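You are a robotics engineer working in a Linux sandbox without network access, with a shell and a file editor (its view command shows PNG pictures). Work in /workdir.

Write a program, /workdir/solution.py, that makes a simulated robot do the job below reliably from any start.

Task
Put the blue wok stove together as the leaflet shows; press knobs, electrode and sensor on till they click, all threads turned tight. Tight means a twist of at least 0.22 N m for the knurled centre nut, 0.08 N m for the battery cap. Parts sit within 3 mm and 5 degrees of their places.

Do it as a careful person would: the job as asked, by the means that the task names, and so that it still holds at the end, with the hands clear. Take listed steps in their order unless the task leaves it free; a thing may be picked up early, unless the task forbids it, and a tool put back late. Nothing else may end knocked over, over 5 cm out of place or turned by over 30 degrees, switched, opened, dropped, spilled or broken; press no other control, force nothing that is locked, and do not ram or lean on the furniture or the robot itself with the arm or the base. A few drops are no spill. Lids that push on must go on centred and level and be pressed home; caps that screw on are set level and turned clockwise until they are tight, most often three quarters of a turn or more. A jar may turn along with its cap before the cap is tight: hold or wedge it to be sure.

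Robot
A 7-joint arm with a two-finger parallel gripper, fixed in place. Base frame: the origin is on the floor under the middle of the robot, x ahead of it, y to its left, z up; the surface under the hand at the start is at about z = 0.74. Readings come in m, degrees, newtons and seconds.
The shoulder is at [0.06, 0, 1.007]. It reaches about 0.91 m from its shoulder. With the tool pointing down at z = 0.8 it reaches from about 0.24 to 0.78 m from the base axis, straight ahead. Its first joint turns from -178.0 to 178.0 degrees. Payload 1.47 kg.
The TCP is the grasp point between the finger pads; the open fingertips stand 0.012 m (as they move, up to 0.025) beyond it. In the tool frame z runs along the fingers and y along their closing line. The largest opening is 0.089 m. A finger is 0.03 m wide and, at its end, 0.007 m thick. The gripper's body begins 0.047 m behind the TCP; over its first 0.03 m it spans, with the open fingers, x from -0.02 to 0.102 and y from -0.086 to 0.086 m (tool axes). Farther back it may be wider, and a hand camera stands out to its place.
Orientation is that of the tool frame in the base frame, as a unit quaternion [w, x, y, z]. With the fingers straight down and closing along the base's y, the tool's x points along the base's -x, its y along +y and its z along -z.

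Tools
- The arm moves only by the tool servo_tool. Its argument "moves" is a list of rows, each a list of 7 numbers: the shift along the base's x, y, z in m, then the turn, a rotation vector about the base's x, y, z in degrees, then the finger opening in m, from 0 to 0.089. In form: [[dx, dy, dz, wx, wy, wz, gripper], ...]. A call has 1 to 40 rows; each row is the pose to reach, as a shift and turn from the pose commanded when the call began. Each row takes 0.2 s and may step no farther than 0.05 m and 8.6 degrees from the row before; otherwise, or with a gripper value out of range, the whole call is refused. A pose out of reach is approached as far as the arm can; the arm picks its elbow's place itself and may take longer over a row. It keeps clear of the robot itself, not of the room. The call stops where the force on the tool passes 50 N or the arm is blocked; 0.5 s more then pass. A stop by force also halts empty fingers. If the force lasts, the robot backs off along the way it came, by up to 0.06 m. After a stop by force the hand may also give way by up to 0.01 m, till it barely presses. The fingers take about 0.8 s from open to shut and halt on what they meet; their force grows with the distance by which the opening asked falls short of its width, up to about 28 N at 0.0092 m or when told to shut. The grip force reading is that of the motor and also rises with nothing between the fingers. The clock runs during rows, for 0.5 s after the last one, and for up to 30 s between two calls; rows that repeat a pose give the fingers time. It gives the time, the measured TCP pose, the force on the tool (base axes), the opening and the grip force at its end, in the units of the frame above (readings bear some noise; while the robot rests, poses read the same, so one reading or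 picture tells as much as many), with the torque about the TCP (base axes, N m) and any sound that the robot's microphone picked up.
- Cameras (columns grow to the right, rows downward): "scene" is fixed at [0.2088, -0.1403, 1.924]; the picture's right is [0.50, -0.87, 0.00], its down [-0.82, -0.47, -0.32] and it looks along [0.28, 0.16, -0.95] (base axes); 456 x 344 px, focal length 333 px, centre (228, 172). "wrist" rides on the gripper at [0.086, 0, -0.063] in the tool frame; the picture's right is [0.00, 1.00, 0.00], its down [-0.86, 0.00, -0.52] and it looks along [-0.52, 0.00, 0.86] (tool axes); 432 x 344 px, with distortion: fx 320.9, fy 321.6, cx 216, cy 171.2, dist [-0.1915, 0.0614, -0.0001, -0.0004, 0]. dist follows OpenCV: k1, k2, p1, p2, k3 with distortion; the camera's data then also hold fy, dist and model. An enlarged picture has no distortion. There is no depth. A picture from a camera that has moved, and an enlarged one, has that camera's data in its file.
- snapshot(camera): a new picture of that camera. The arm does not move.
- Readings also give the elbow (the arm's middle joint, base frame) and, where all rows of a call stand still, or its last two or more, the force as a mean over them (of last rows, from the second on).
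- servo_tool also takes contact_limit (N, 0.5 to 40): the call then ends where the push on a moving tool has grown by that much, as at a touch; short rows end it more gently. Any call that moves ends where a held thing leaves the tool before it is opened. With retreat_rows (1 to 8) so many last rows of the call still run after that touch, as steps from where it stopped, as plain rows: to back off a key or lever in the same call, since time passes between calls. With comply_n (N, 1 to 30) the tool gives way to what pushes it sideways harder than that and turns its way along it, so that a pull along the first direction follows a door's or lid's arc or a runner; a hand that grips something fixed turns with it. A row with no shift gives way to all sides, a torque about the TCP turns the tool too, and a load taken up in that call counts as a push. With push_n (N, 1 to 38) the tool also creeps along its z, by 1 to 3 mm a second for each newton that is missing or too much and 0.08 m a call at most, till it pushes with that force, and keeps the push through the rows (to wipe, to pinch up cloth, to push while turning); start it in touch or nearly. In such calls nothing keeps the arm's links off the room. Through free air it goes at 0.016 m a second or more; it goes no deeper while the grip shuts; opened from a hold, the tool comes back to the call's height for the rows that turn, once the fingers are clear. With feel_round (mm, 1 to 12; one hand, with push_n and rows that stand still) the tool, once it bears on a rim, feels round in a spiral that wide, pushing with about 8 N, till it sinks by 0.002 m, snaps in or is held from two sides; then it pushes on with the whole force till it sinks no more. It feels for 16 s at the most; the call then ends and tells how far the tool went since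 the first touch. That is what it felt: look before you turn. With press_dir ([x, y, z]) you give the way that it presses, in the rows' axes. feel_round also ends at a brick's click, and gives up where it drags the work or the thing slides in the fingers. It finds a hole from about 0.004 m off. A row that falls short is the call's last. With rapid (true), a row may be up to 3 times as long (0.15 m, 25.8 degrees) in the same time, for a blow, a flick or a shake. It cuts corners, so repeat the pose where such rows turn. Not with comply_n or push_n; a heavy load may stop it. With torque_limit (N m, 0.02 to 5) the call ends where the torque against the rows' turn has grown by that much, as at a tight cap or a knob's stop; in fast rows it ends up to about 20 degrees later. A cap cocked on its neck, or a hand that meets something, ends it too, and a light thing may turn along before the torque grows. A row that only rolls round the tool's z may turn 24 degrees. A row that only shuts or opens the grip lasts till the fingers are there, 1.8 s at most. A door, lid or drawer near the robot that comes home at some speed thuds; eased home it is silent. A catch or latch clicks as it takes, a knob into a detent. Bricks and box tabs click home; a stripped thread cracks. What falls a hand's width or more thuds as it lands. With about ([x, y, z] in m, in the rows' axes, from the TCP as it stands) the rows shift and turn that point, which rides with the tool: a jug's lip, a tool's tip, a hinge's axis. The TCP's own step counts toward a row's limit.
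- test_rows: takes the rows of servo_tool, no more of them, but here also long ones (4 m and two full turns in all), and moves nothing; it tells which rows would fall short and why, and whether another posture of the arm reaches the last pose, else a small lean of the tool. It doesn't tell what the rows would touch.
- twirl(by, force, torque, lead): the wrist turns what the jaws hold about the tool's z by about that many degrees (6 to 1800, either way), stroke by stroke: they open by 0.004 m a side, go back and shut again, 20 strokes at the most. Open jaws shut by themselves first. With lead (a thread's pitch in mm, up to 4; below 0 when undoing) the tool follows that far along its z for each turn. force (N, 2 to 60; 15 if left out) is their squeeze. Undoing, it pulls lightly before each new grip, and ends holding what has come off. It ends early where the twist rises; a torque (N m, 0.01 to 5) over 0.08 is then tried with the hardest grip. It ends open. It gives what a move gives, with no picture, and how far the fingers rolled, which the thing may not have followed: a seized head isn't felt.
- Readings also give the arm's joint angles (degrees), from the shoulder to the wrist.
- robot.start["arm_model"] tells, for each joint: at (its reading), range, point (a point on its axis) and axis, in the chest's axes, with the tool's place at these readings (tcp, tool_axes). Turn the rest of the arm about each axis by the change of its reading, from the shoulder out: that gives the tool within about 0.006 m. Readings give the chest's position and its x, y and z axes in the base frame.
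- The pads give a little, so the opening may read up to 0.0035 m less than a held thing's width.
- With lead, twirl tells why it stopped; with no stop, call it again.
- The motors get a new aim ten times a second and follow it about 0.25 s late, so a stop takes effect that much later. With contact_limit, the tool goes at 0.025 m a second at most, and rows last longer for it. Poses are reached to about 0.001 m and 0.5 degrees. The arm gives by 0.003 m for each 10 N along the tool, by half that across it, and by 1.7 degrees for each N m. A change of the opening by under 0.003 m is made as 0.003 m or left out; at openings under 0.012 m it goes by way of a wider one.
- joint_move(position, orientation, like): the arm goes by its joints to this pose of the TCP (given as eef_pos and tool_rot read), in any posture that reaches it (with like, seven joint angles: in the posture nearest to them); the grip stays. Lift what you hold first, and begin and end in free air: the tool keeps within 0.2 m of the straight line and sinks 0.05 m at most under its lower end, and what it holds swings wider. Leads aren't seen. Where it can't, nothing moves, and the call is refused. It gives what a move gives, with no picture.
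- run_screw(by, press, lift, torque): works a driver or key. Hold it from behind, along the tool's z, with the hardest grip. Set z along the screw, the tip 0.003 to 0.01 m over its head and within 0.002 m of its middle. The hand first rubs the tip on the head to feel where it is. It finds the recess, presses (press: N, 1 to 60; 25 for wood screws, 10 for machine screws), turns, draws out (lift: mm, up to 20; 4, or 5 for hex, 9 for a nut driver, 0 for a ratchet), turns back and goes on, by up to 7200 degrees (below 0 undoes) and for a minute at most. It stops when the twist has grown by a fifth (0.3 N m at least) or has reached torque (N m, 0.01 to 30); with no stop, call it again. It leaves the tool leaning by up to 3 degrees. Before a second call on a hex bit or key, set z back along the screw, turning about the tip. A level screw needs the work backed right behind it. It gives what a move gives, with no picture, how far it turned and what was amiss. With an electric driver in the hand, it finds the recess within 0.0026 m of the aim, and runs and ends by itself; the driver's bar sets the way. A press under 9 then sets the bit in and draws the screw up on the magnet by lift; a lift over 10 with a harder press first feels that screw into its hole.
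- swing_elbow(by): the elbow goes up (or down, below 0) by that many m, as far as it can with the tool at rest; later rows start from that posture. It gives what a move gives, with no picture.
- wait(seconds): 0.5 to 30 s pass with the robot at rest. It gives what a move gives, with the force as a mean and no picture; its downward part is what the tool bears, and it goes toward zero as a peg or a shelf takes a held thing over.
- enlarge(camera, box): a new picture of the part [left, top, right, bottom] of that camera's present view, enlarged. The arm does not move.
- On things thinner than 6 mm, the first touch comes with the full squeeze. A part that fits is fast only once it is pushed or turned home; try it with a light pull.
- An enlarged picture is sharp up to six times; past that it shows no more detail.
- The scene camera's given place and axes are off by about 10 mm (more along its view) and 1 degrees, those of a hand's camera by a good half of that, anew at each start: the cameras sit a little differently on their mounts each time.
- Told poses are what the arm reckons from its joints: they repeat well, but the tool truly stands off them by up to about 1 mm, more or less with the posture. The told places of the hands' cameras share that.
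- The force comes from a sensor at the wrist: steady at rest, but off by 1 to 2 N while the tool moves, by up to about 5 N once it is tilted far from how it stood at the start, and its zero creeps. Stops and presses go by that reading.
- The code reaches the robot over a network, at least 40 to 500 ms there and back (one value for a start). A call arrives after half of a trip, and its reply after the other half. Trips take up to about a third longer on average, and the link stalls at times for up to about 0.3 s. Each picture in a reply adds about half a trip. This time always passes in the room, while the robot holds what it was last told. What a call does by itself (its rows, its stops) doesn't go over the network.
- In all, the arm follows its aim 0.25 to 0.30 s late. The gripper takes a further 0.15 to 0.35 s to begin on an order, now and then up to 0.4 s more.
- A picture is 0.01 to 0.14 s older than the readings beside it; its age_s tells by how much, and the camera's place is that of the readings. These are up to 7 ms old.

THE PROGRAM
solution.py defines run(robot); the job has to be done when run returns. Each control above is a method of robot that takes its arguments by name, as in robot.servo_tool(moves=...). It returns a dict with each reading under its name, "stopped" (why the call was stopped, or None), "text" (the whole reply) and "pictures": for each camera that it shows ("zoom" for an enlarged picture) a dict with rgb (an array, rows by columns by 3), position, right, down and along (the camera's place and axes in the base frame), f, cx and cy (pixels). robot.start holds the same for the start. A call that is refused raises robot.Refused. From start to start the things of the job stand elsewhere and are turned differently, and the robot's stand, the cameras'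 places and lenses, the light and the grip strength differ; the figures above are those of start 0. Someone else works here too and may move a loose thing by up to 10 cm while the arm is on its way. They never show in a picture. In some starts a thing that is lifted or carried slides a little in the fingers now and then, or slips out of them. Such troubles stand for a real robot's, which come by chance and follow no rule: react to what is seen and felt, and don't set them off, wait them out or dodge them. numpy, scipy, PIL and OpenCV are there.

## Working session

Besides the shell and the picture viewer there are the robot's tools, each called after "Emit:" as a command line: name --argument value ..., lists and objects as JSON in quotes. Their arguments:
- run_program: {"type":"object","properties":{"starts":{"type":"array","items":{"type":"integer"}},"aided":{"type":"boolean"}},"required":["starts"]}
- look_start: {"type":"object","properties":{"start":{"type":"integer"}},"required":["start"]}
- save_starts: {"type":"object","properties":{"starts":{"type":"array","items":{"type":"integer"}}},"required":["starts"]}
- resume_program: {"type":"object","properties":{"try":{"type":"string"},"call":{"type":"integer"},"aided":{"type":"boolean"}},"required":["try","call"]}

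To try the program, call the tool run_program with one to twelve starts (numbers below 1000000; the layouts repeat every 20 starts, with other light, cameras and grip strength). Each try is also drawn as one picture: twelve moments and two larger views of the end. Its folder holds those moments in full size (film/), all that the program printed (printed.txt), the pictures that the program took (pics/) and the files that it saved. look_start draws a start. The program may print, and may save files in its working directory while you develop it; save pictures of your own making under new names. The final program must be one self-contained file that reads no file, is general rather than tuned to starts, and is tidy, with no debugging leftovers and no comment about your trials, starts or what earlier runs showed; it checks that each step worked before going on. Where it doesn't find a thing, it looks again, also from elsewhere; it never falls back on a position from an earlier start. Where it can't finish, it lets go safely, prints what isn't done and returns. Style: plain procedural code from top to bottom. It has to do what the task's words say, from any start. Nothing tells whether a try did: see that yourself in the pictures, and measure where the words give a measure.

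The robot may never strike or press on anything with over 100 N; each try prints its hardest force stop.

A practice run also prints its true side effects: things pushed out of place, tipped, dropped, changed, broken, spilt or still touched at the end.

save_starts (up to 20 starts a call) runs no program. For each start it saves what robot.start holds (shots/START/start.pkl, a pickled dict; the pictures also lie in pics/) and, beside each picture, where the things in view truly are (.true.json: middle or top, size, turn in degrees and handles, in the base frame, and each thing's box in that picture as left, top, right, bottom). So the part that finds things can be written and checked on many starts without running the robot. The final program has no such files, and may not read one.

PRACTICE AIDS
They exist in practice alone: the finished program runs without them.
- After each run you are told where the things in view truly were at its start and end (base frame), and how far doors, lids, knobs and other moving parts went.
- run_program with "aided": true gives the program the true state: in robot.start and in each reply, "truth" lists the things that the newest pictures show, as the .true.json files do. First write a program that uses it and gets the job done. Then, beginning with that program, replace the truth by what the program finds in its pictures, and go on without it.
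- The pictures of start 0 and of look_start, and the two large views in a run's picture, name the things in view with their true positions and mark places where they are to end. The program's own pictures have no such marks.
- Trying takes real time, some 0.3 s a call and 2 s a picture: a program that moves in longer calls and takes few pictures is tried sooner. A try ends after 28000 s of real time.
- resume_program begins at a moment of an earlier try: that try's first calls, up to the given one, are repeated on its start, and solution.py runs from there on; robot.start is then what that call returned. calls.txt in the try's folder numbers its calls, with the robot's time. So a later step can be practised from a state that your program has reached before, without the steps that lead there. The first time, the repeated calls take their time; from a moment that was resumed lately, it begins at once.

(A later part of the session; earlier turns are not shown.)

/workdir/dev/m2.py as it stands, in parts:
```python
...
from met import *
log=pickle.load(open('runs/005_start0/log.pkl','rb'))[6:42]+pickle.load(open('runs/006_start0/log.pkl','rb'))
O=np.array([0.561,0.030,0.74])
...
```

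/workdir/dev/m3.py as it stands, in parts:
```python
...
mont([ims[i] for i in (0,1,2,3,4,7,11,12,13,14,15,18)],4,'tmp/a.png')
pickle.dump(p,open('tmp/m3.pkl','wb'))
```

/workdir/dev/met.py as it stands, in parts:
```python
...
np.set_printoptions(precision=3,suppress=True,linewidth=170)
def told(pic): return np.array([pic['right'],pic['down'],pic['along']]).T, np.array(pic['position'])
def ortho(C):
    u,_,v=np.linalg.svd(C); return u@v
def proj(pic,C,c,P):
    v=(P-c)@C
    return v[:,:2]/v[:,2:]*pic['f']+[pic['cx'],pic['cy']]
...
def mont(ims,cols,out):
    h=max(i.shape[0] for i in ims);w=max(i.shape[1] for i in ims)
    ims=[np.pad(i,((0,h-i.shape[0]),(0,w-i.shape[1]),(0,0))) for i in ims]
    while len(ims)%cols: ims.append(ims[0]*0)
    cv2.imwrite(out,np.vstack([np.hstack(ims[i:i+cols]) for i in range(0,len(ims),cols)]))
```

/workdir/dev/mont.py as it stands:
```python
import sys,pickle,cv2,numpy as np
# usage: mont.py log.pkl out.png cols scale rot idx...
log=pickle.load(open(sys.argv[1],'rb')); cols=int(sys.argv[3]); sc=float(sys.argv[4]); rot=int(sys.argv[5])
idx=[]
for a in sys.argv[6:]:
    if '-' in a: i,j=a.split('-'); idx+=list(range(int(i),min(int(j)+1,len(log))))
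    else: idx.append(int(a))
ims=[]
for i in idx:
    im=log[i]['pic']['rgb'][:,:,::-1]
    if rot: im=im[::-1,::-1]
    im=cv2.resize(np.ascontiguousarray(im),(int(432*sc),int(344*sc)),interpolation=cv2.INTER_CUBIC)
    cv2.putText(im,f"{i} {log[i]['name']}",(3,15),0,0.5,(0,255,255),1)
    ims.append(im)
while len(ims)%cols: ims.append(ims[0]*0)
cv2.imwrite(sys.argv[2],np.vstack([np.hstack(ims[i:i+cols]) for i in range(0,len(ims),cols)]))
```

Emit:
run_program --starts '[10,11,12,13,14,15,16,17,18,19]' --aided true

```text
start 10: the program ran to its end; ended at 34 s after 49 calls; force stops 0; side effects: none; picture: runs/011_start10/film.png
truly, at the start (base frame, m): wok stove body middle [0.478, 0.135, 0.792], turned -91.0 degrees; drip pan middle [0.425, 0.374, 0.749], turned -112.0 degrees; air collar middle [0.342, 0.494, 0.749], turned 2.0 degrees; burner body middle [0.536, -0.076, 0.754], turned -92.0 degrees; large flame ring middle [0.387, 0.635, 0.753], turned -86.0 degrees; small flame ring middle [0.606, 0.317, 0.75], turned -42.0 degrees; burner cap middle [0.399, -0.031, 0.748], turned 17.0 degrees; wind shield middle [0.718, 0.52, 0.77], turned -136.0 degrees; pan support middle [0.693, -0.202, 0.803], turned -22.0 degrees; pan support middle [0.679, -0.235, 0.803], turned -22.0 degrees; pan support middle [0.665, -0.268, 0.803], turned -22.0 degrees; pan support middle [0.652, -0.302, 0.803], turned -22.0 degrees; knurled centre nut middle [0.418, -0.287, 0.75], turned -164.0 degrees; battery cap middle [0.296, -0.053, 0.757], turned 115.0 degrees; valve knob middle [0.428, -0.12, 0.751], turned 160.0 degrees; valve knob middle [0.385, -0.191, 0.751], turned -167.0 degrees
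truly, at the end (base frame, m): wok stove body middle [0.478, 0.135, 0.792], turned -91.0 degrees; drip pan middle [0.425, 0.374, 0.749], turned -112.0 degrees; air collar middle [0.342, 0.494, 0.749], turned 2.0 degrees; burner body middle [0.536, -0.076, 0.754], turned -92.0 degrees; large flame ring middle [0.387, 0.635, 0.753], turned -86.0 degrees; small flame ring middle [0.606, 0.317, 0.75], turned -42.0 degrees; burner cap middle [0.399, -0.031, 0.748], turned 17.0 degrees; wind shield middle [0.718, 0.52, 0.77], turned -136.0 degrees; igniter battery middle [0.347, -0.104, 0.765], turned -62.0 degrees; pan support middle [0.693, -0.202, 0.803], turned -22.0 degrees; pan support middle [0.679, -0.235, 0.803], turned -22.0 degrees; pan support middle [0.665, -0.268, 0.803], turned -22.0 degrees; pan support middle [0.652, -0.302, 0.803], turned -22.0 degrees; knurled centre nut middle [0.418, -0.287, 0.75], turned -164.0 degrees; flame sensor middle [0.515, -0.227, 0.776], turned -107.0 degrees; battery cap middle [0.296, -0.053, 0.757], turned 115.0 degrees

start 11: the program ran to its end; ended at 56 s after 49 calls; force stops 0; side effects: none; picture: runs/011_start11/film.png
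truly, at the start (base frame, m): wok stove body middle [0.434, -0.321, 0.792], turned -135.0 degrees; drip pan middle [0.527, -0.113, 0.749], turned -140.0 degrees; air collar middle [0.413, -0.082, 0.749], turned 131.0 degrees; burner body middle [0.399, -0.714, 0.754], turned -40.0 degrees; large flame ring middle [0.654, 0.116, 0.753], turned 38.0 degrees; small flame ring middle [0.613, -0.213, 0.75], turned -140.0 degrees; burner cap middle [0.256, -0.381, 0.748], turned -104.0 degrees; wind shield middle [0.787, -0.15, 0.77], turned -132.0 degrees; pan support middle [0.258, -0.612, 0.803], turned -45.0 degrees; pan support middle [0.232, -0.638, 0.803], turned -45.0 degrees; pan support middle [0.207, -0.663, 0.803], turned -45.0 degrees; pan support middle [0.181, -0.689, 0.803], turned -45.0 degrees; knurled centre nut middle [0.127, -0.756, 0.75], turned 39.0 degrees; battery cap middle [0.176, -0.495, 0.757], turned 81.0 degrees; valve knob middle [0.356, -0.554, 0.751], turned -140.0 degrees; valve knob middle [0.282, -0.536, 0.751], turned 107.0 degrees
truly, at the end (base frame, m): wok stove body middle [0.434, -0.321, 0.792], turned -135.0 degrees; drip pan middle [0.527, -0.113, 0.749], turned -140.0 degrees; burner body middle [0.399, -0.714, 0.754], turned -40.0 degrees; large flame ring middle [0.654, 0.116, 0.753], turned 38.0 degrees; small flame ring middle [0.613, -0.213, 0.75], turned -140.0 degrees; burner cap middle [0.256, -0.381, 0.748], turned -104.0 degrees; wind shield middle [0.787, -0.15, 0.77], turned -132.0 degrees; igniter battery middle [0.077, -0.668, 0.765], turned -65.0 degrees; pan support middle [0.258, -0.612, 0.803], turned -45.0 degrees; pan support middle [0.232, -0.638, 0.803], turned -45.0 degrees; pan support middle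 [0.207, -0.663, 0.803], turned -45.0 degrees; pan support middle [0.181, -0.689, 0.803], turned -45.0 degrees; knurled centre nut middle [0.127, -0.756, 0.75], turned 39.0 degrees; battery cap middle [0.176, -0.495, 0.757], turned 81.0 degrees; valve knob middle [0.356, -0.554, 0.751], turned -140.0 degrees; valve knob middle [0.282, -0.536, 0.751], turned 107.0 degrees

start 12: the program ran to its end; ended at 31 s after 49 calls; force stops 0; side effects: none; picture: runs/011_start12/film.png
truly, at the start (base frame, m): wok stove body middle [0.508, 0.027, 0.792], turned -89.0 degrees; drip pan middle [0.363, 0.259, 0.749], turned -87.0 degrees; air collar middle [0.54, 0.225, 0.749], turned 48.0 degrees; burner body middle [0.558, -0.182, 0.754], turned -87.0 degrees; large flame ring middle [0.39, 0.473, 0.753], turned 147.0 degrees; small flame ring middle [0.627, 0.22, 0.75], turned -74.0 degrees; burner cap middle [0.47, -0.322, 0.748], turned -100.0 degrees; wind shield middle [0.697, 0.439, 0.77], turned 46.0 degrees; igniter battery middle [0.427, -0.134, 0.765], turned 163.0 degrees; pan support middle [0.619, -0.301, 0.803], turned -8.0 degrees; pan support middle [0.614, -0.337, 0.803], turned -8.0 degrees; pan support middle [0.609, -0.373, 0.803], turned -8.0 degrees; pan support middle [0.604, -0.408, 0.803], turned -8.0 degrees; knurled centre nut middle [0.423, -0.181, 0.75], turned -116.0 degrees; spark electrode middle [0.383, -0.28, 0.776], turned -92.0 degrees; battery cap middle [0.353, -0.452, 0.757], turned 154.0 degrees
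truly, at the end (base frame, m): wok stove body middle [0.508, 0.027, 0.792], turned -89.0 degrees; drip pan middle [0.363, 0.259, 0.749], turned -87.0 degrees; air collar middle [0.54, 0.225, 0.749], turned 48.0 degrees; burner body middle [0.558, -0.182, 0.754], turned -87.0 degrees; large flame ring middle [0.39, 0.473, 0.753], turned 147.0 degrees; small flame ring middle [0.627, 0.22, 0.75], turned -74.0 degrees; burner cap middle [0.47, -0.322, 0.748], turned -100.0 degrees; wind shield middle [0.697, 0.439, 0.77], turned 46.0 degrees; igniter battery middle [0.427, -0.134, 0.765], turned 163.0 degrees; pan support middle [0.619, -0.301, 0.803], turned -8.0 degrees; pan support middle [0.614, -0.337, 0.803], turned -8.0 degrees; pan support middle [0.609, -0.373, 0.803], turned -8.0 degrees; pan support middle [0.604, -0.408, 0.803], turned -8.0 degrees; knurled centre nut middle [0.423, -0.181, 0.75], turned -116.0 degrees; spark electrode middle [0.383, -0.28, 0.776], turned -92.0 degrees; battery cap middle [0.353, -0.452, 0.757], turned 154.0 degrees

start 13: the program ran to its end; ended at 28 s after 49 calls; force stops 0; side effects: none; picture: runs/011_start13/film.png
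truly, at the start (base frame, m): wok stove body middle [0.5, 0.043, 0.792], turned -92.0 degrees; drip pan middle [0.401, 0.283, 0.749], turned -97.0 degrees; air collar middle [0.507, 0.259, 0.749], turned -89.0 degrees; burner body middle [0.565, -0.172, 0.754], turned -6.0 degrees; large flame ring middle [0.353, 0.445, 0.753], turned -81.0 degrees; small flame ring middle [0.602, 0.25, 0.75], turned -48.0 degrees; burner cap middle [0.409, -0.158, 0.748], turned 75.0 degrees; wind shield middle [0.674, 0.466, 0.77], turned -29.0 degrees; pan support middle [0.706, -0.295, 0.803], turned -31.0 degrees; pan support middle [0.687, -0.326, 0.803], turned -31.0 degrees; pan support middle [0.669, -0.357, 0.803], turned -31.0 degrees; pan support middle [0.65, -0.388, 0.803], turned -31.0 degrees; knurled centre nut middle [0.278, -0.013, 0.75], turned -73.0 degrees; spark electrode middle [0.409, -0.246, 0.776], turned -88.0 degrees; flame sensor middle [0.411, -0.296, 0.776], turned -88.0 degrees; battery cap middle [0.334, -0.307, 0.757], turned 87.0 degrees
truly, at the end (base frame, m): wok stove body middle [0.5, 0.043, 0.792], turned -92.0 degrees; drip pan middle [0.401, 0.283, 0.749], turned -97.0 degrees; air collar middle [0.507, 0.259, 0.749], turned -89.0 degrees; burner body middle [0.565, -0.172, 0.754], turned -6.0 degrees; large flame ring middle [0.353, 0.445, 0.753], turned -81.0 degrees; small flame ring middle [0.602, 0.25, 0.75], turned -48.0 degrees; burner cap middle [0.409, -0.158, 0.748], turned 75.0 degrees; wind shield middle [0.674, 0.466, 0.77], turned -29.0 degrees; pan support middle [0.706, -0.295, 0.803], turned -31.0 degrees; pan support middle [0.687, -0.326, 0.803], turned -31.0 degrees; pan support middle [0.669, -0.357, 0.803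], turned -31.0 degrees; pan support middle [0.65, -0.388, 0.803], turned -31.0 degrees; knurled centre nut middle [0.278, -0.013, 0.75], turned -73.0 degrees; spark electrode middle [0.409, -0.246, 0.776], turned -88.0 degrees; flame sensor middle [0.411, -0.296, 0.776], turned -88.0 degrees; battery cap middle [0.334, -0.307, 0.757], turned 87.0 degrees

start 14: the program ran to its end; ended at 30 s after 49 calls; force stops 0; side effects: none; picture: runs/011_start14/film.png
truly, at the start (base frame, m): wok stove body middle [0.484, 0.23, 0.792], turned -90.0 degrees; drip pan middle [0.357, 0.447, 0.749], turned -84.0 degrees; air collar middle [0.693, 0.309, 0.749], turned -2.0 degrees; burner body middle [0.546, 0.016, 0.754], turned -105.0 degrees; large flame ring middle [0.379, 0.605, 0.753], turned 177.0 degrees; small flame ring middle [0.493, 0.465, 0.75], turned -82.0 degrees; burner cap middle [0.388, 0.037, 0.748], turned -168.0 degrees; wind shield middle [0.693, 0.61, 0.77], turned 174.0 degrees; igniter battery middle [0.688, 0.117, 0.765], turned 48.0 degrees; pan support middle [0.67, -0.109, 0.803], turned 7.0 degrees; pan support middle [0.674, -0.145, 0.803], turned 7.0 degrees; pan support middle [0.678, -0.18, 0.803], turned 7.0 degrees; pan support middle [0.682, -0.216, 0.803], turned 7.0 degrees; knurled centre nut middle [0.689, 0.182, 0.75], turned -16.0 degrees; spark electrode middle [0.412, -0.045, 0.776], turned -82.0 degrees; flame sensor middle [0.419, -0.094, 0.776], turned -82.0 degrees
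truly, at the end (base frame, m): wok stove body middle [0.484, 0.23, 0.792], turned -90.0 degrees; drip pan middle [0.357, 0.447, 0.749], turned -84.0 degrees; air collar middle [0.693, 0.309, 0.749], turned -2.0 degrees; burner body middle [0.546, 0.016, 0.754], turned -105.0 degrees; large flame ring middle [0.379, 0.605, 0.753], turned 177.0 degrees; small flame ring middle [0.493, 0.465, 0.75], turned -82.0 degrees; burner cap middle [0.388, 0.037, 0.748], turned -168.0 degrees; wind shield middle [0.693, 0.61, 0.77], turned 174.0 degrees; igniter battery middle [0.688, 0.117, 0.765], turned 48.0 degrees; pan support middle [0.67, -0.109, 0.803], turned 7.0 degrees; pan support middle [0.674, -0.145, 0.803], turned 7.0 degrees; pan support middle [0.678, -0.18, 0.803], turned 7.0 degrees; pan support middle [0.682, -0.216, 0.803], turned 7.0 degrees; knurled centre nut middle [0.689, 0.182, 0.75], turned -16.0 degrees; battery cap middle [0.455, -0.23, 0.757], turned -48.0 degrees; valve knob middle [0.301, 0.044, 0.751], turned -132.0 degrees

start 15: the program ran to its end; ended at 28 s after 49 calls; force stops 0; side effects: none; picture: runs/011_start15/film.png
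truly, at the start (base frame, m): wok stove body middle [0.464, 0.017, 0.792], turned -88.0 degrees; drip pan middle [0.412, 0.305, 0.749], turned -107.0 degrees; air collar middle [0.526, 0.257, 0.749], turned -4.0 degrees; burner body middle [0.544, -0.191, 0.754], turned -91.0 degrees; large flame ring middle [0.361, 0.502, 0.753], turned -37.0 degrees; small flame ring middle [0.596, 0.198, 0.75], turned 79.0 degrees; burner cap middle [0.36, -0.161, 0.748], turned -154.0 degrees; wind shield middle [0.674, 0.425, 0.77], turned -10.0 degrees; igniter battery middle [0.482, -0.404, 0.765], turned -133.0 degrees; pan support middle [0.637, -0.289, 0.803], turned 6.0 degrees; pan support middle [0.641, -0.324, 0.803], turned 6.0 degrees; pan support middle [0.645, -0.36, 0.803], turned 6.0 degrees; pan support middle [0.649, -0.396, 0.803], turned 6.0 degrees; knurled centre nut middle [0.541, -0.478, 0.75], turned -39.0 degrees; battery cap middle [0.311, -0.319, 0.757], turned -28.0 degrees; valve knob middle [0.505, -0.309, 0.751], turned 25.0 degrees
truly, at the end (base frame, m): wok stove body middle [0.464, 0.017, 0.792], turned -88.0 degrees; drip pan middle [0.412, 0.305, 0.749], turned -107.0 degrees; air collar middle [0.526, 0.257, 0.749], turned -4.0 degrees; burner body middle [0.544, -0.191, 0.754], turned -91.0 degrees; large flame ring middle [0.361, 0.502, 0.753], turned -37.0 degrees; small flame ring middle [0.596, 0.198, 0.75], turned 79.0 degrees; burner cap middle [0.36, -0.161, 0.748], turned -154.0 degrees; wind shield middle [0.674, 0.425, 0.77], turned -10.0 degrees; igniter battery middle [0.482, -0.404, 0.765], turned -133.0 degrees; pan support middle [0.637, -0.289, 0.803], turned 6.0 degrees; pan support middle [0.641, -0.324, 0.803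], turned 6.0 degrees; pan support middle [0.645, -0.36, 0.803], turned 6.0 degrees; pan support middle [0.649, -0.396, 0.803], turned 6.0 degrees; knurled centre nut middle [0.541, -0.478, 0.75], turned -39.0 degrees; spark electrode middle [0.373, -0.276, 0.776], turned -75.0 degrees; flame sensor middle [0.386, -0.324, 0.776], turned -75.0 degrees

start 16: the program ran to its end; ended at 34 s after 49 calls; force stops 0; side effects: none; picture: runs/011_start16/film.png
truly, at the start (base frame, m): wok stove body middle [0.475, -0.275, 0.792], turned -135.0 degrees; drip pan middle [0.557, 0.008, 0.749], turned 112.0 degrees; air collar middle [0.358, -0.093, 0.749], turned -124.0 degrees; burner body middle [0.36, -0.469, 0.754], turned -164.0 degrees; large flame ring middle [0.713, 0.148, 0.753], turned -55.0 degrees; small flame ring middle [0.686, -0.223, 0.75], turned -129.0 degrees; burner cap middle [0.081, -0.635, 0.748], turned -128.0 degrees; wind shield middle [0.813, -0.108, 0.77], turned 154.0 degrees; igniter battery middle [0.287, -0.35, 0.765], turned 0.0 degrees; pan support middle [0.273, -0.543, 0.803], turned -48.0 degrees; pan support middle [0.246, -0.567, 0.803], turned -48.0 degrees; pan support middle [0.219, -0.591, 0.803], turned -48.0 degrees; pan support middle [0.193, -0.615, 0.803], turned -48.0 degrees; knurled centre nut middle [0.214, -0.732, 0.75], turned 68.0 degrees; spark electrode middle [0.166, -0.396, 0.776], turned -123.0 degrees; flame sensor middle [0.139, -0.438, 0.776], turned -123.0 degrees
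truly, at the end (base frame, m): wok stove body middle [0.475, -0.275, 0.792], turned -135.0 degrees; drip pan middle [0.557, 0.008, 0.749], turned 112.0 degrees; air collar middle [0.358, -0.093, 0.749], turned -124.0 degrees; burner body middle [0.36, -0.469, 0.754], turned -164.0 degrees; large flame ring middle [0.713, 0.148, 0.753], turned -55.0 degrees; small flame ring middle [0.686, -0.223, 0.75], turned -129.0 degrees; burner cap middle [0.081, -0.635, 0.748], turned -128.0 degrees; wind shield middle [0.813, -0.108, 0.77], turned 154.0 degrees; igniter battery middle [0.287, -0.35, 0.765], turned 0.0 degrees; pan support middle [0.273, -0.543, 0.803], turned -48.0 degrees; pan support middle [0.246, -0.567, 0.803], turned -48.0 degrees; pan support middle [0.219, -0.591, 0.803], turned -48.0 degrees; pan support middle [0.193, -0.615, 0.803], turned -48.0 degrees; knurled centre nut middle [0.214, -0.732, 0.75], turned 68.0 degrees; battery cap middle [0.337, -0.677, 0.757], turned 175.0 degrees; valve knob middle [0.1, -0.327, 0.751], turned 101.0 degrees

start 17: the program ran to its end; ended at 33 s after 49 calls; force stops 0; side effects: none; picture: runs/011_start17/film.png
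truly, at the start (base frame, m): wok stove body middle [0.527, 0.072, 0.792], turned -90.0 degrees; drip pan middle [0.408, 0.298, 0.749], turned -87.0 degrees; air collar middle [0.544, 0.238, 0.749], turned -35.0 degrees; burner body middle [0.689, -0.147, 0.754], turned 2.0 degrees; large flame ring middle [0.422, 0.498, 0.753], turned -91.0 degrees; small flame ring middle [0.723, 0.305, 0.75], turned 60.0 degrees; burner cap middle [0.527, -0.108, 0.748], turned -85.0 degrees; wind shield middle [0.69, 0.482, 0.77], turned 72.0 degrees; igniter battery middle [0.519, -0.209, 0.765], turned -60.0 degrees; pan support middle [0.622, -0.261, 0.803], turned -2.0 degrees; pan support middle [0.62, -0.297, 0.803], turned -2.0 degrees; pan support middle [0.619, -0.333, 0.803], turned -2.0 degrees; pan support middle [0.618, -0.369, 0.803], turned -2.0 degrees; knurled centre nut middle [0.576, -0.181, 0.75], turned 31.0 degrees; battery cap middle [0.838, -0.252, 0.757], turned -126.0 degrees; valve knob middle [0.45, -0.171, 0.751], turned 100.0 degrees
truly, at the end (base frame, m): wok stove body middle [0.527, 0.072, 0.792], turned -90.0 degrees; drip pan middle [0.408, 0.298, 0.749], turned -87.0 degrees; air collar middle [0.544, 0.238, 0.749], turned -35.0 degrees; burner body middle [0.689, -0.147, 0.754], turned 2.0 degrees; large flame ring middle [0.422, 0.498, 0.753], turned -91.0 degrees; small flame ring middle [0.723, 0.305, 0.75], turned 60.0 degrees; burner cap middle [0.527, -0.108, 0.748], turned -85.0 degrees; wind shield middle [0.69, 0.482, 0.77], turned 72.0 degrees; igniter battery middle [0.519, -0.209, 0.765], turned -60.0 degrees; pan support middle [0.622, -0.261, 0.803], turned -2.0 degrees; pan support middle [0.62, -0.297, 0.803], turned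 -2.0 degrees; pan support middle [0.619, -0.333, 0.803], turned -2.0 degrees; pan support middle [0.618, -0.369, 0.803], turned -2.0 degrees; knurled centre nut middle [0.576, -0.181, 0.75], turned 31.0 degrees; spark electrode middle [0.446, -0.248, 0.776], turned -100.0 degrees; battery cap middle [0.838, -0.252, 0.757], turned -126.0 degrees

start 18: the program ran to its end; ended at 29 s after 49 calls; force stops 0; side effects: none; picture: runs/011_start18/film.png
truly, at the start (base frame, m): wok stove body middle [0.503, 0.083, 0.792], turned -88.0 degrees; drip pan middle [0.402, 0.313, 0.749], turned -92.0 degrees; air collar middle [0.513, 0.314, 0.749], turned -75.0 degrees; burner body middle [0.682, -0.132, 0.754], turned 178.0 degrees; large flame ring middle [0.379, 0.502, 0.753], turned -57.0 degrees; small flame ring middle [0.688, 0.264, 0.75], turned 102.0 degrees; burner cap middle [0.708, -0.333, 0.748], turned 148.0 degrees; wind shield middle [0.603, 0.503, 0.77], turned 178.0 degrees; igniter battery middle [0.432, -0.24, 0.765], turned -59.0 degrees; pan support middle [0.615, -0.251, 0.803], turned 0.0 degrees; pan support middle [0.615, -0.287, 0.803], turned 0.0 degrees; pan support middle [0.615, -0.323, 0.803], turned 0.0 degrees; pan support middle [0.615, -0.359, 0.803], turned 0.0 degrees; knurled centre nut middle [0.567, -0.092, 0.75], turned -97.0 degrees; spark electrode middle [0.358, -0.162, 0.776], turned -85.0 degrees; flame sensor middle [0.362, -0.212, 0.776], turned -85.0 degrees
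truly, at the end (base frame, m): wok stove body middle [0.503, 0.083, 0.792], turned -88.0 degrees; drip pan middle [0.402, 0.313, 0.749], turned -92.0 degrees; air collar middle [0.513, 0.314, 0.749], turned -75.0 degrees; burner body middle [0.682, -0.132, 0.754], turned 178.0 degrees; large flame ring middle [0.379, 0.502, 0.753], turned -57.0 degrees; small flame ring middle [0.688, 0.264, 0.75], turned 102.0 degrees; burner cap middle [0.708, -0.333, 0.748], turned 148.0 degrees; wind shield middle [0.603, 0.503, 0.77], turned 178.0 degrees; igniter battery middle [0.432, -0.24, 0.765], turned -59.0 degrees; pan support middle [0.615, -0.251, 0.803], turned 0.0 degrees; pan support middle [0.615, -0.287, 0.803], turned 0.0 degrees; pan support middle [0.615, -0.323, 0.803], turned 0.0 degrees; pan support middle [0.615, -0.359, 0.803], turned 0.0 degrees; knurled centre nut middle [0.567, -0.092, 0.75], turned -97.0 degrees; battery cap middle [0.474, -0.362, 0.757], turned -91.0 degrees; valve knob middle [0.552, -0.167, 0.751], turned 155.0 degrees

start 19: the program ran to its end; ended at 27 s after 49 calls; force stops 0; side effects: none; picture: runs/011_start19/film.png
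truly, at the start (base frame, m): wok stove body middle [0.493, 0.095, 0.792], turned 86.0 degrees; drip pan middle [0.423, 0.366, 0.749], turned -19.0 degrees; air collar middle [0.563, 0.306, 0.749], turned -118.0 degrees; burner body middle [0.681, -0.162, 0.754], turned -99.0 degrees; large flame ring middle [0.402, 0.561, 0.753], turned -146.0 degrees; small flame ring middle [0.671, 0.27, 0.75], turned 97.0 degrees; burner cap middle [0.563, -0.091, 0.748], turned 79.0 degrees; wind shield middle [0.651, 0.481, 0.77], turned -168.0 degrees; igniter battery middle [0.74, -0.354, 0.765], turned 161.0 degrees; pan support middle [0.625, -0.262, 0.803], turned -2.0 degrees; pan support middle [0.623, -0.298, 0.803], turned -2.0 degrees; pan support middle [0.622, -0.334, 0.803], turned -2.0 degrees; pan support middle [0.621, -0.37, 0.803], turned -2.0 degrees; knurled centre nut middle [0.426, -0.075, 0.75], turned 138.0 degrees; battery cap middle [0.623, -0.47, 0.757], turned 0.0 degrees; valve knob middle [0.493, -0.131, 0.751], turned 132.0 degrees
truly, at the end (base frame, m): wok stove body middle [0.493, 0.095, 0.792], turned 86.0 degrees; drip pan middle [0.423, 0.366, 0.749], turned -19.0 degrees; air collar middle [0.563, 0.306, 0.749], turned -118.0 degrees; burner body middle [0.681, -0.162, 0.754], turned -99.0 degrees; large flame ring middle [0.402, 0.561, 0.753], turned -146.0 degrees; small flame ring middle [0.671, 0.27, 0.75], turned 97.0 degrees; burner cap middle [0.563, -0.091, 0.748], turned 79.0 degrees; wind shield middle [0.651, 0.481, 0.77], turned -168.0 degrees; igniter battery middle [0.74, -0.354, 0.765], turned 161.0 degrees; pan support middle [0.625, -0.262, 0.803], turned -2.0 degrees; pan support middle [0.623, -0.298, 0.803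], turned -2.0 degrees; pan support middle [0.622, -0.334, 0.803], turned -2.0 degrees; pan support middle [0.621, -0.37, 0.803], turned -2.0 degrees; knurled centre nut middle [0.426, -0.075, 0.75], turned 138.0 degrees; battery cap middle [0.623, -0.47, 0.757], turned 0.0 degrees; valve knob middle [0.493, -0.131, 0.751], turned 132.0 degrees
```

```bash
cd /workdir
cat runs/01[01]_start*/printed.txt; python3 dev/mont.py runs/010_start1/log.pkl tmp/a.png 5 0.9 1 0-24
```

```text
(no output)
```

View /workdir/tmp/a.png

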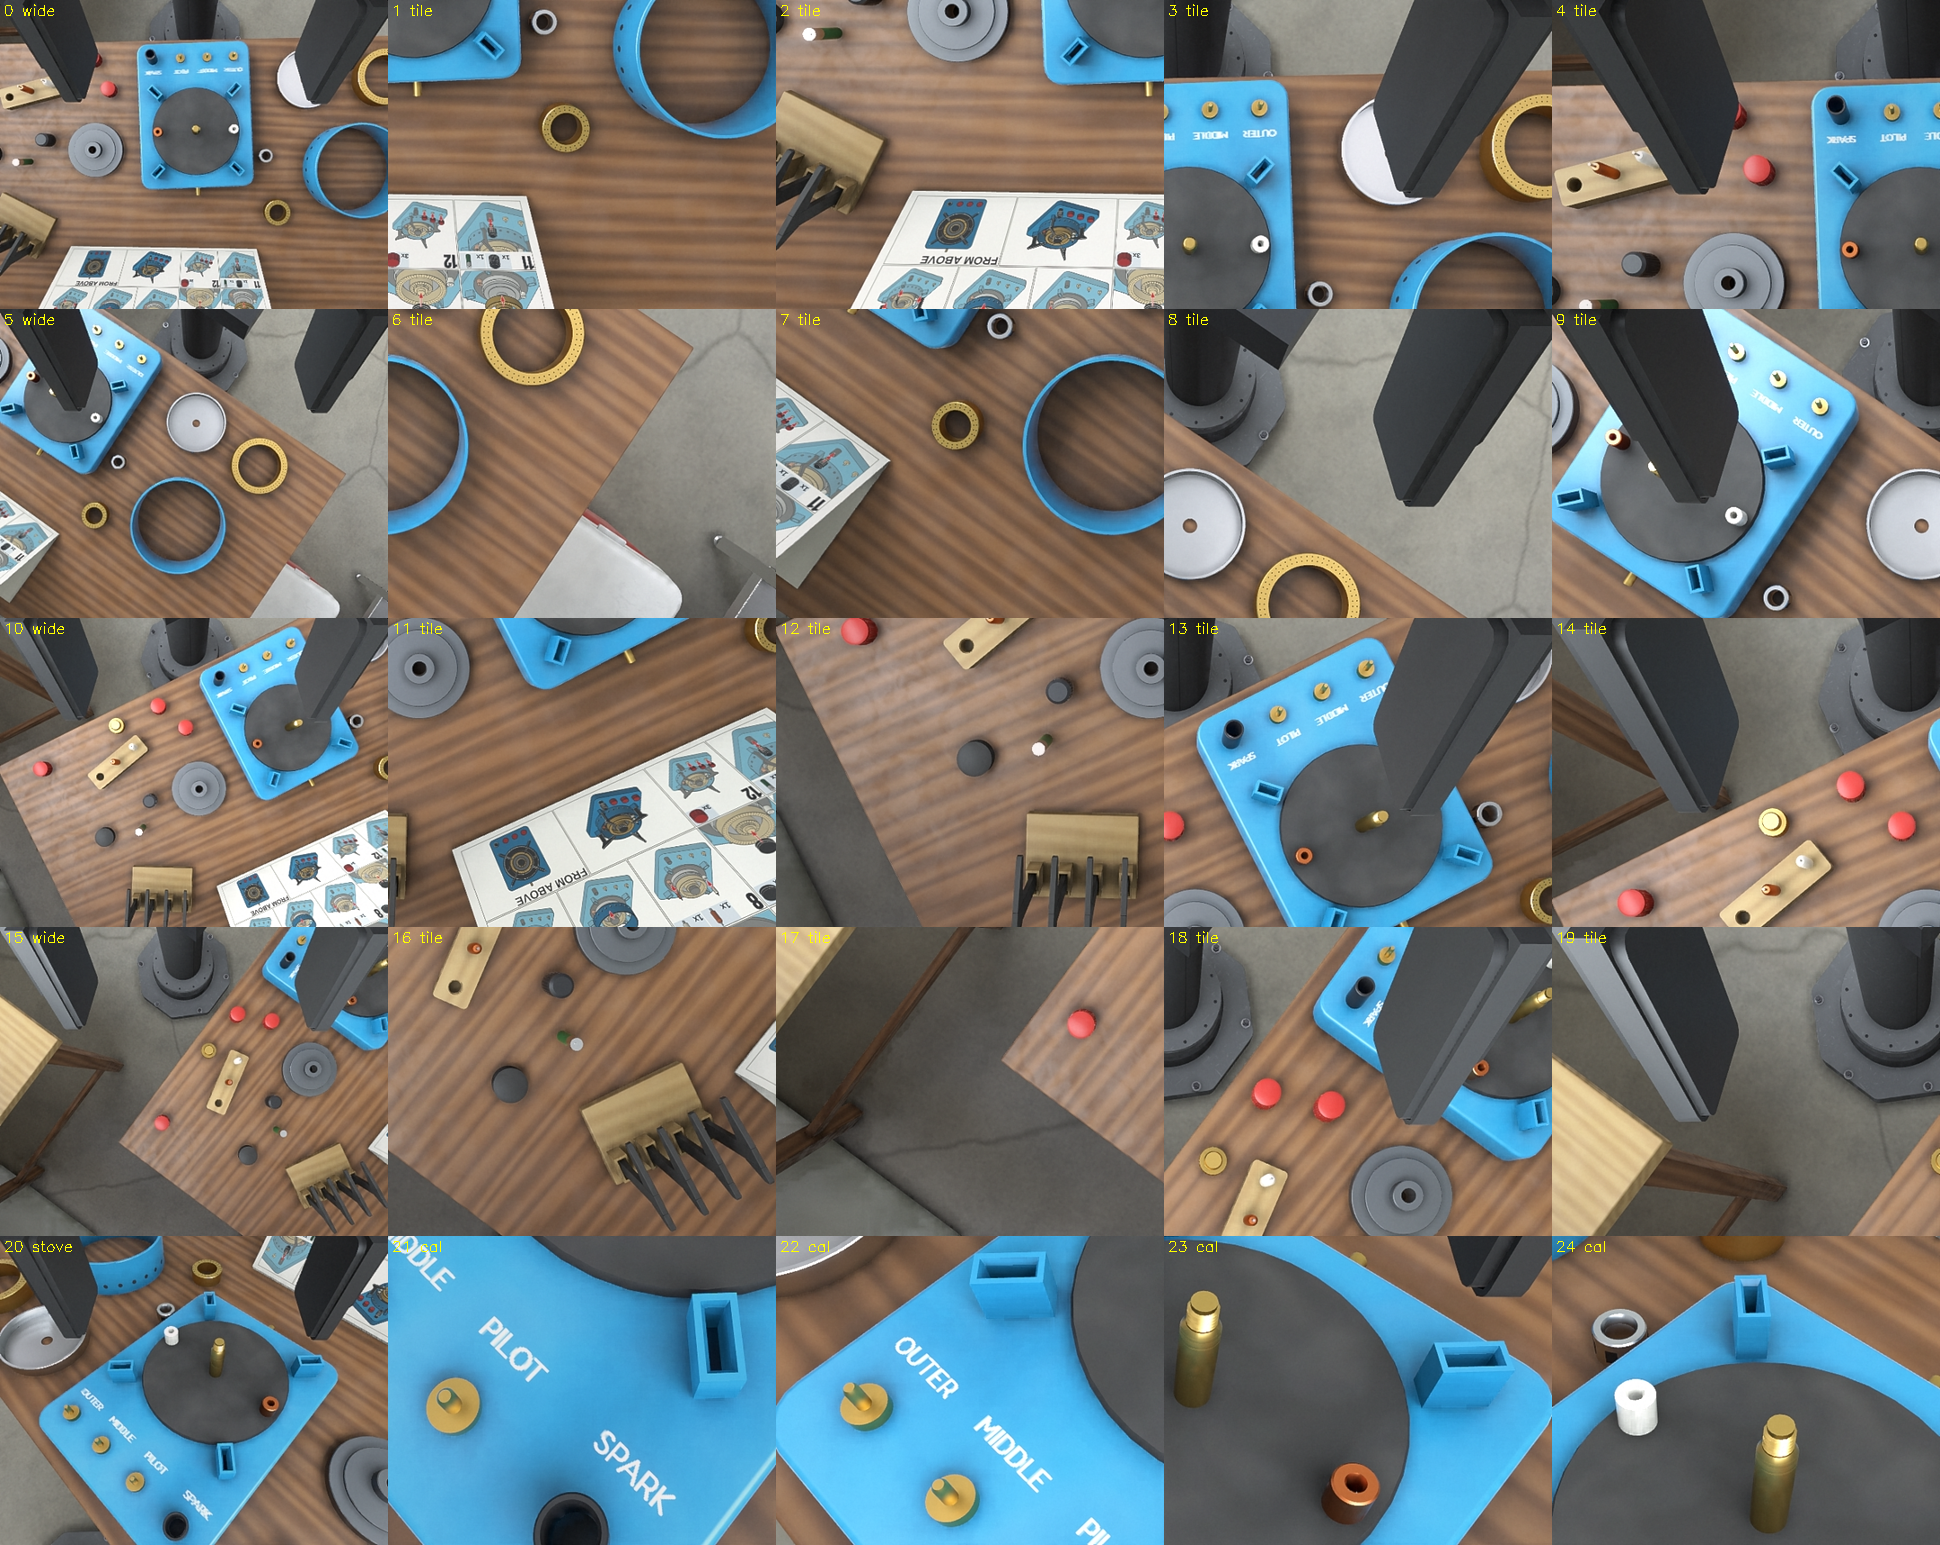

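```bash
cd /workdir; cat > dev/m7.py <<'E'
import sys; sys.path.insert(0,'dev')
from met import *
# nominal mount: told camera = told tool * mount + world offset
import glob
A=[];B=[];rots=[]
fs=sorted(glob.glob('runs/01[01]_start*/log.pkl'),key=lambda s:int(s.split('start')[1].split('/')[0]))
for n,f in enumerate(fs):
    log=pickle.load(open(f,'rb'))
    for e in log[::5]:
        C,c=told(e['pic']); row=np.zeros((3,3+3*20)); row[:,:3]=C; row[:,3+3*n:6+3*n]=np.eye(3); A.append(row); B.append((e['p']-c)*1000); rots.append(Rot.from_matrix(e['R'].T@ortho(C)))
A=np.vstack(A);B=np.concatenate(B)
x=np.linalg.lstsq(A,B,rcond=None)[0]; print(x[:3]); print(x[3:].reshape(-1,3)[:8]); r=(A@x-B).reshape(20,8,3); print(r.std((0,1)),r[:,4:].std((0,1))); print(r[0],r[3])
M=Rot.concatenate(rots).mean(); np.set_printoptions(precision=5); print(M.as_matrix(), M.as_matrix()@x[:3]); 
d=(Rot.concatenate(rots)*M.inv()).as_rotvec(degrees=True).reshape(20,8,3); print(d.std((0,1)))
E
python3 dev/m7.py
cat > dev/m8.py <<'E'
import sys; sys.path.insert(0,'dev')
from met import *
log=pickle.load(open('runs/006_start0/log.pkl','rb'))
p=pickle.load(open('tmp/m3.pkl','rb')); d=p['cam']
def cam(pic):
    C,c=told(pic); return C@Rot.from_rotvec(d[3:6],degrees=True).as_matrix(),c+C@d[:3]/1000
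O=np.array([0.561,0.030,0.74])+np.r_[p['stud'],1.3]/1000
def rect(pic,O,u,v,a0,a1,b0,b1,k):
    A,B=np.meshgrid(np.arange(a0,a1,1/k),np.arange(b1,b0,-1/k))
    P=np.array(O)+(A.ravel()[:,None]*u+B.ravel()[:,None]*v)/1000
    uv=(proj(pic,*cam(pic),P)-.5).astype('f4')
    im=cv2.remap(pic['rgb'],uv[:,0].reshape(A.shape),uv[:,1].reshape(A.shape),cv2.INTER_CUBIC)[:,:,::-1].copy()
    for a in range(a0//5*5,a1,5):
        for b in range(b0//5*5,b1+1,5): cv2.circle(im,(int((a-a0)*k),int((b1-b)*k)),1,(0,0,255),-1)
        if a%10==0: cv2.putText(im,str(a),(int((a-a0)*k),12),0,.4,(0,0,0))
    for b in range(b0//10*10,b1,10): cv2.putText(im,str(b),(0,int((b1-b)*k)),0,.4,(0,0,255))
    return im
L={e['name']:e['pic'] for e in log[60:]}; z=np.array([0,0,1.]); ims=[]
for k,xy in (('stud',(0,0)),('orange',(0,-78)),('tube',(-155,-86)),('v1',(-155,-27))):
    P=O+np.r_[xy,0]/1000; v=P-L[k]['position']; u=np.array([v[1],-v[0],0]); u/=np.linalg.norm(u)
    ims.append(rect(L[k],P,u,z,-20,20,25,110,8))
ims.append(rect(pickle.load(open('runs/005_start0/log.pkl','rb'))[7]['pic'],O+[0,0,.037],np.array([0,-1,0]),np.array([1,0,0]),-130,130,-200,135,2))
mont(ims,5,'tmp/a.png')
E
python3 dev/m8.py
```

```text
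[ 0.012 41.064 98.645]
[[ 0.817  0.661 -0.656]
 [ 0.366 -0.756 -0.486]
 [-0.148  0.857 -0.606]
 [-0.201  0.907 -0.623]
 [-0.789 -0.418 -0.633]
 [-0.834 -0.112 -0.457]
 [-0.332  0.808 -0.57 ]
 [ 0.259  0.938 -0.603]]
[0.231 0.262 0.22 ] [0.201 0.26  0.179]
[[ 0.171 -0.092  0.382]
 [-0.353 -0.447 -0.862]
 [-0.026 -0.098  0.056]
 [ 0.248  1.006  0.226]
 [ 0.371  0.046 -0.021]
 [-0.372 -0.071  0.008]
 [ 0.1   -0.282 -0.12 ]
 [-0.139 -0.063  0.33 ]] [[-0.136 -0.22  -0.182]
 [ 0.072 -0.382 -0.062]
 [-0.163 -0.05  -0.296]
 [ 0.372  0.565  0.148]
 [ 0.17  -0.075  0.267]
 [-0.318 -0.139  0.217]
 [ 0.097  0.381  0.026]
 [-0.094 -0.08  -0.119]]
[[-0.00033 -0.85582 -0.51728]
 [ 1.      -0.00034 -0.00007]
 [-0.00012 -0.51728  0.85582]] [-86.17021  -0.00906  63.18074]
[0.08055 0.08009 0.08727]
```

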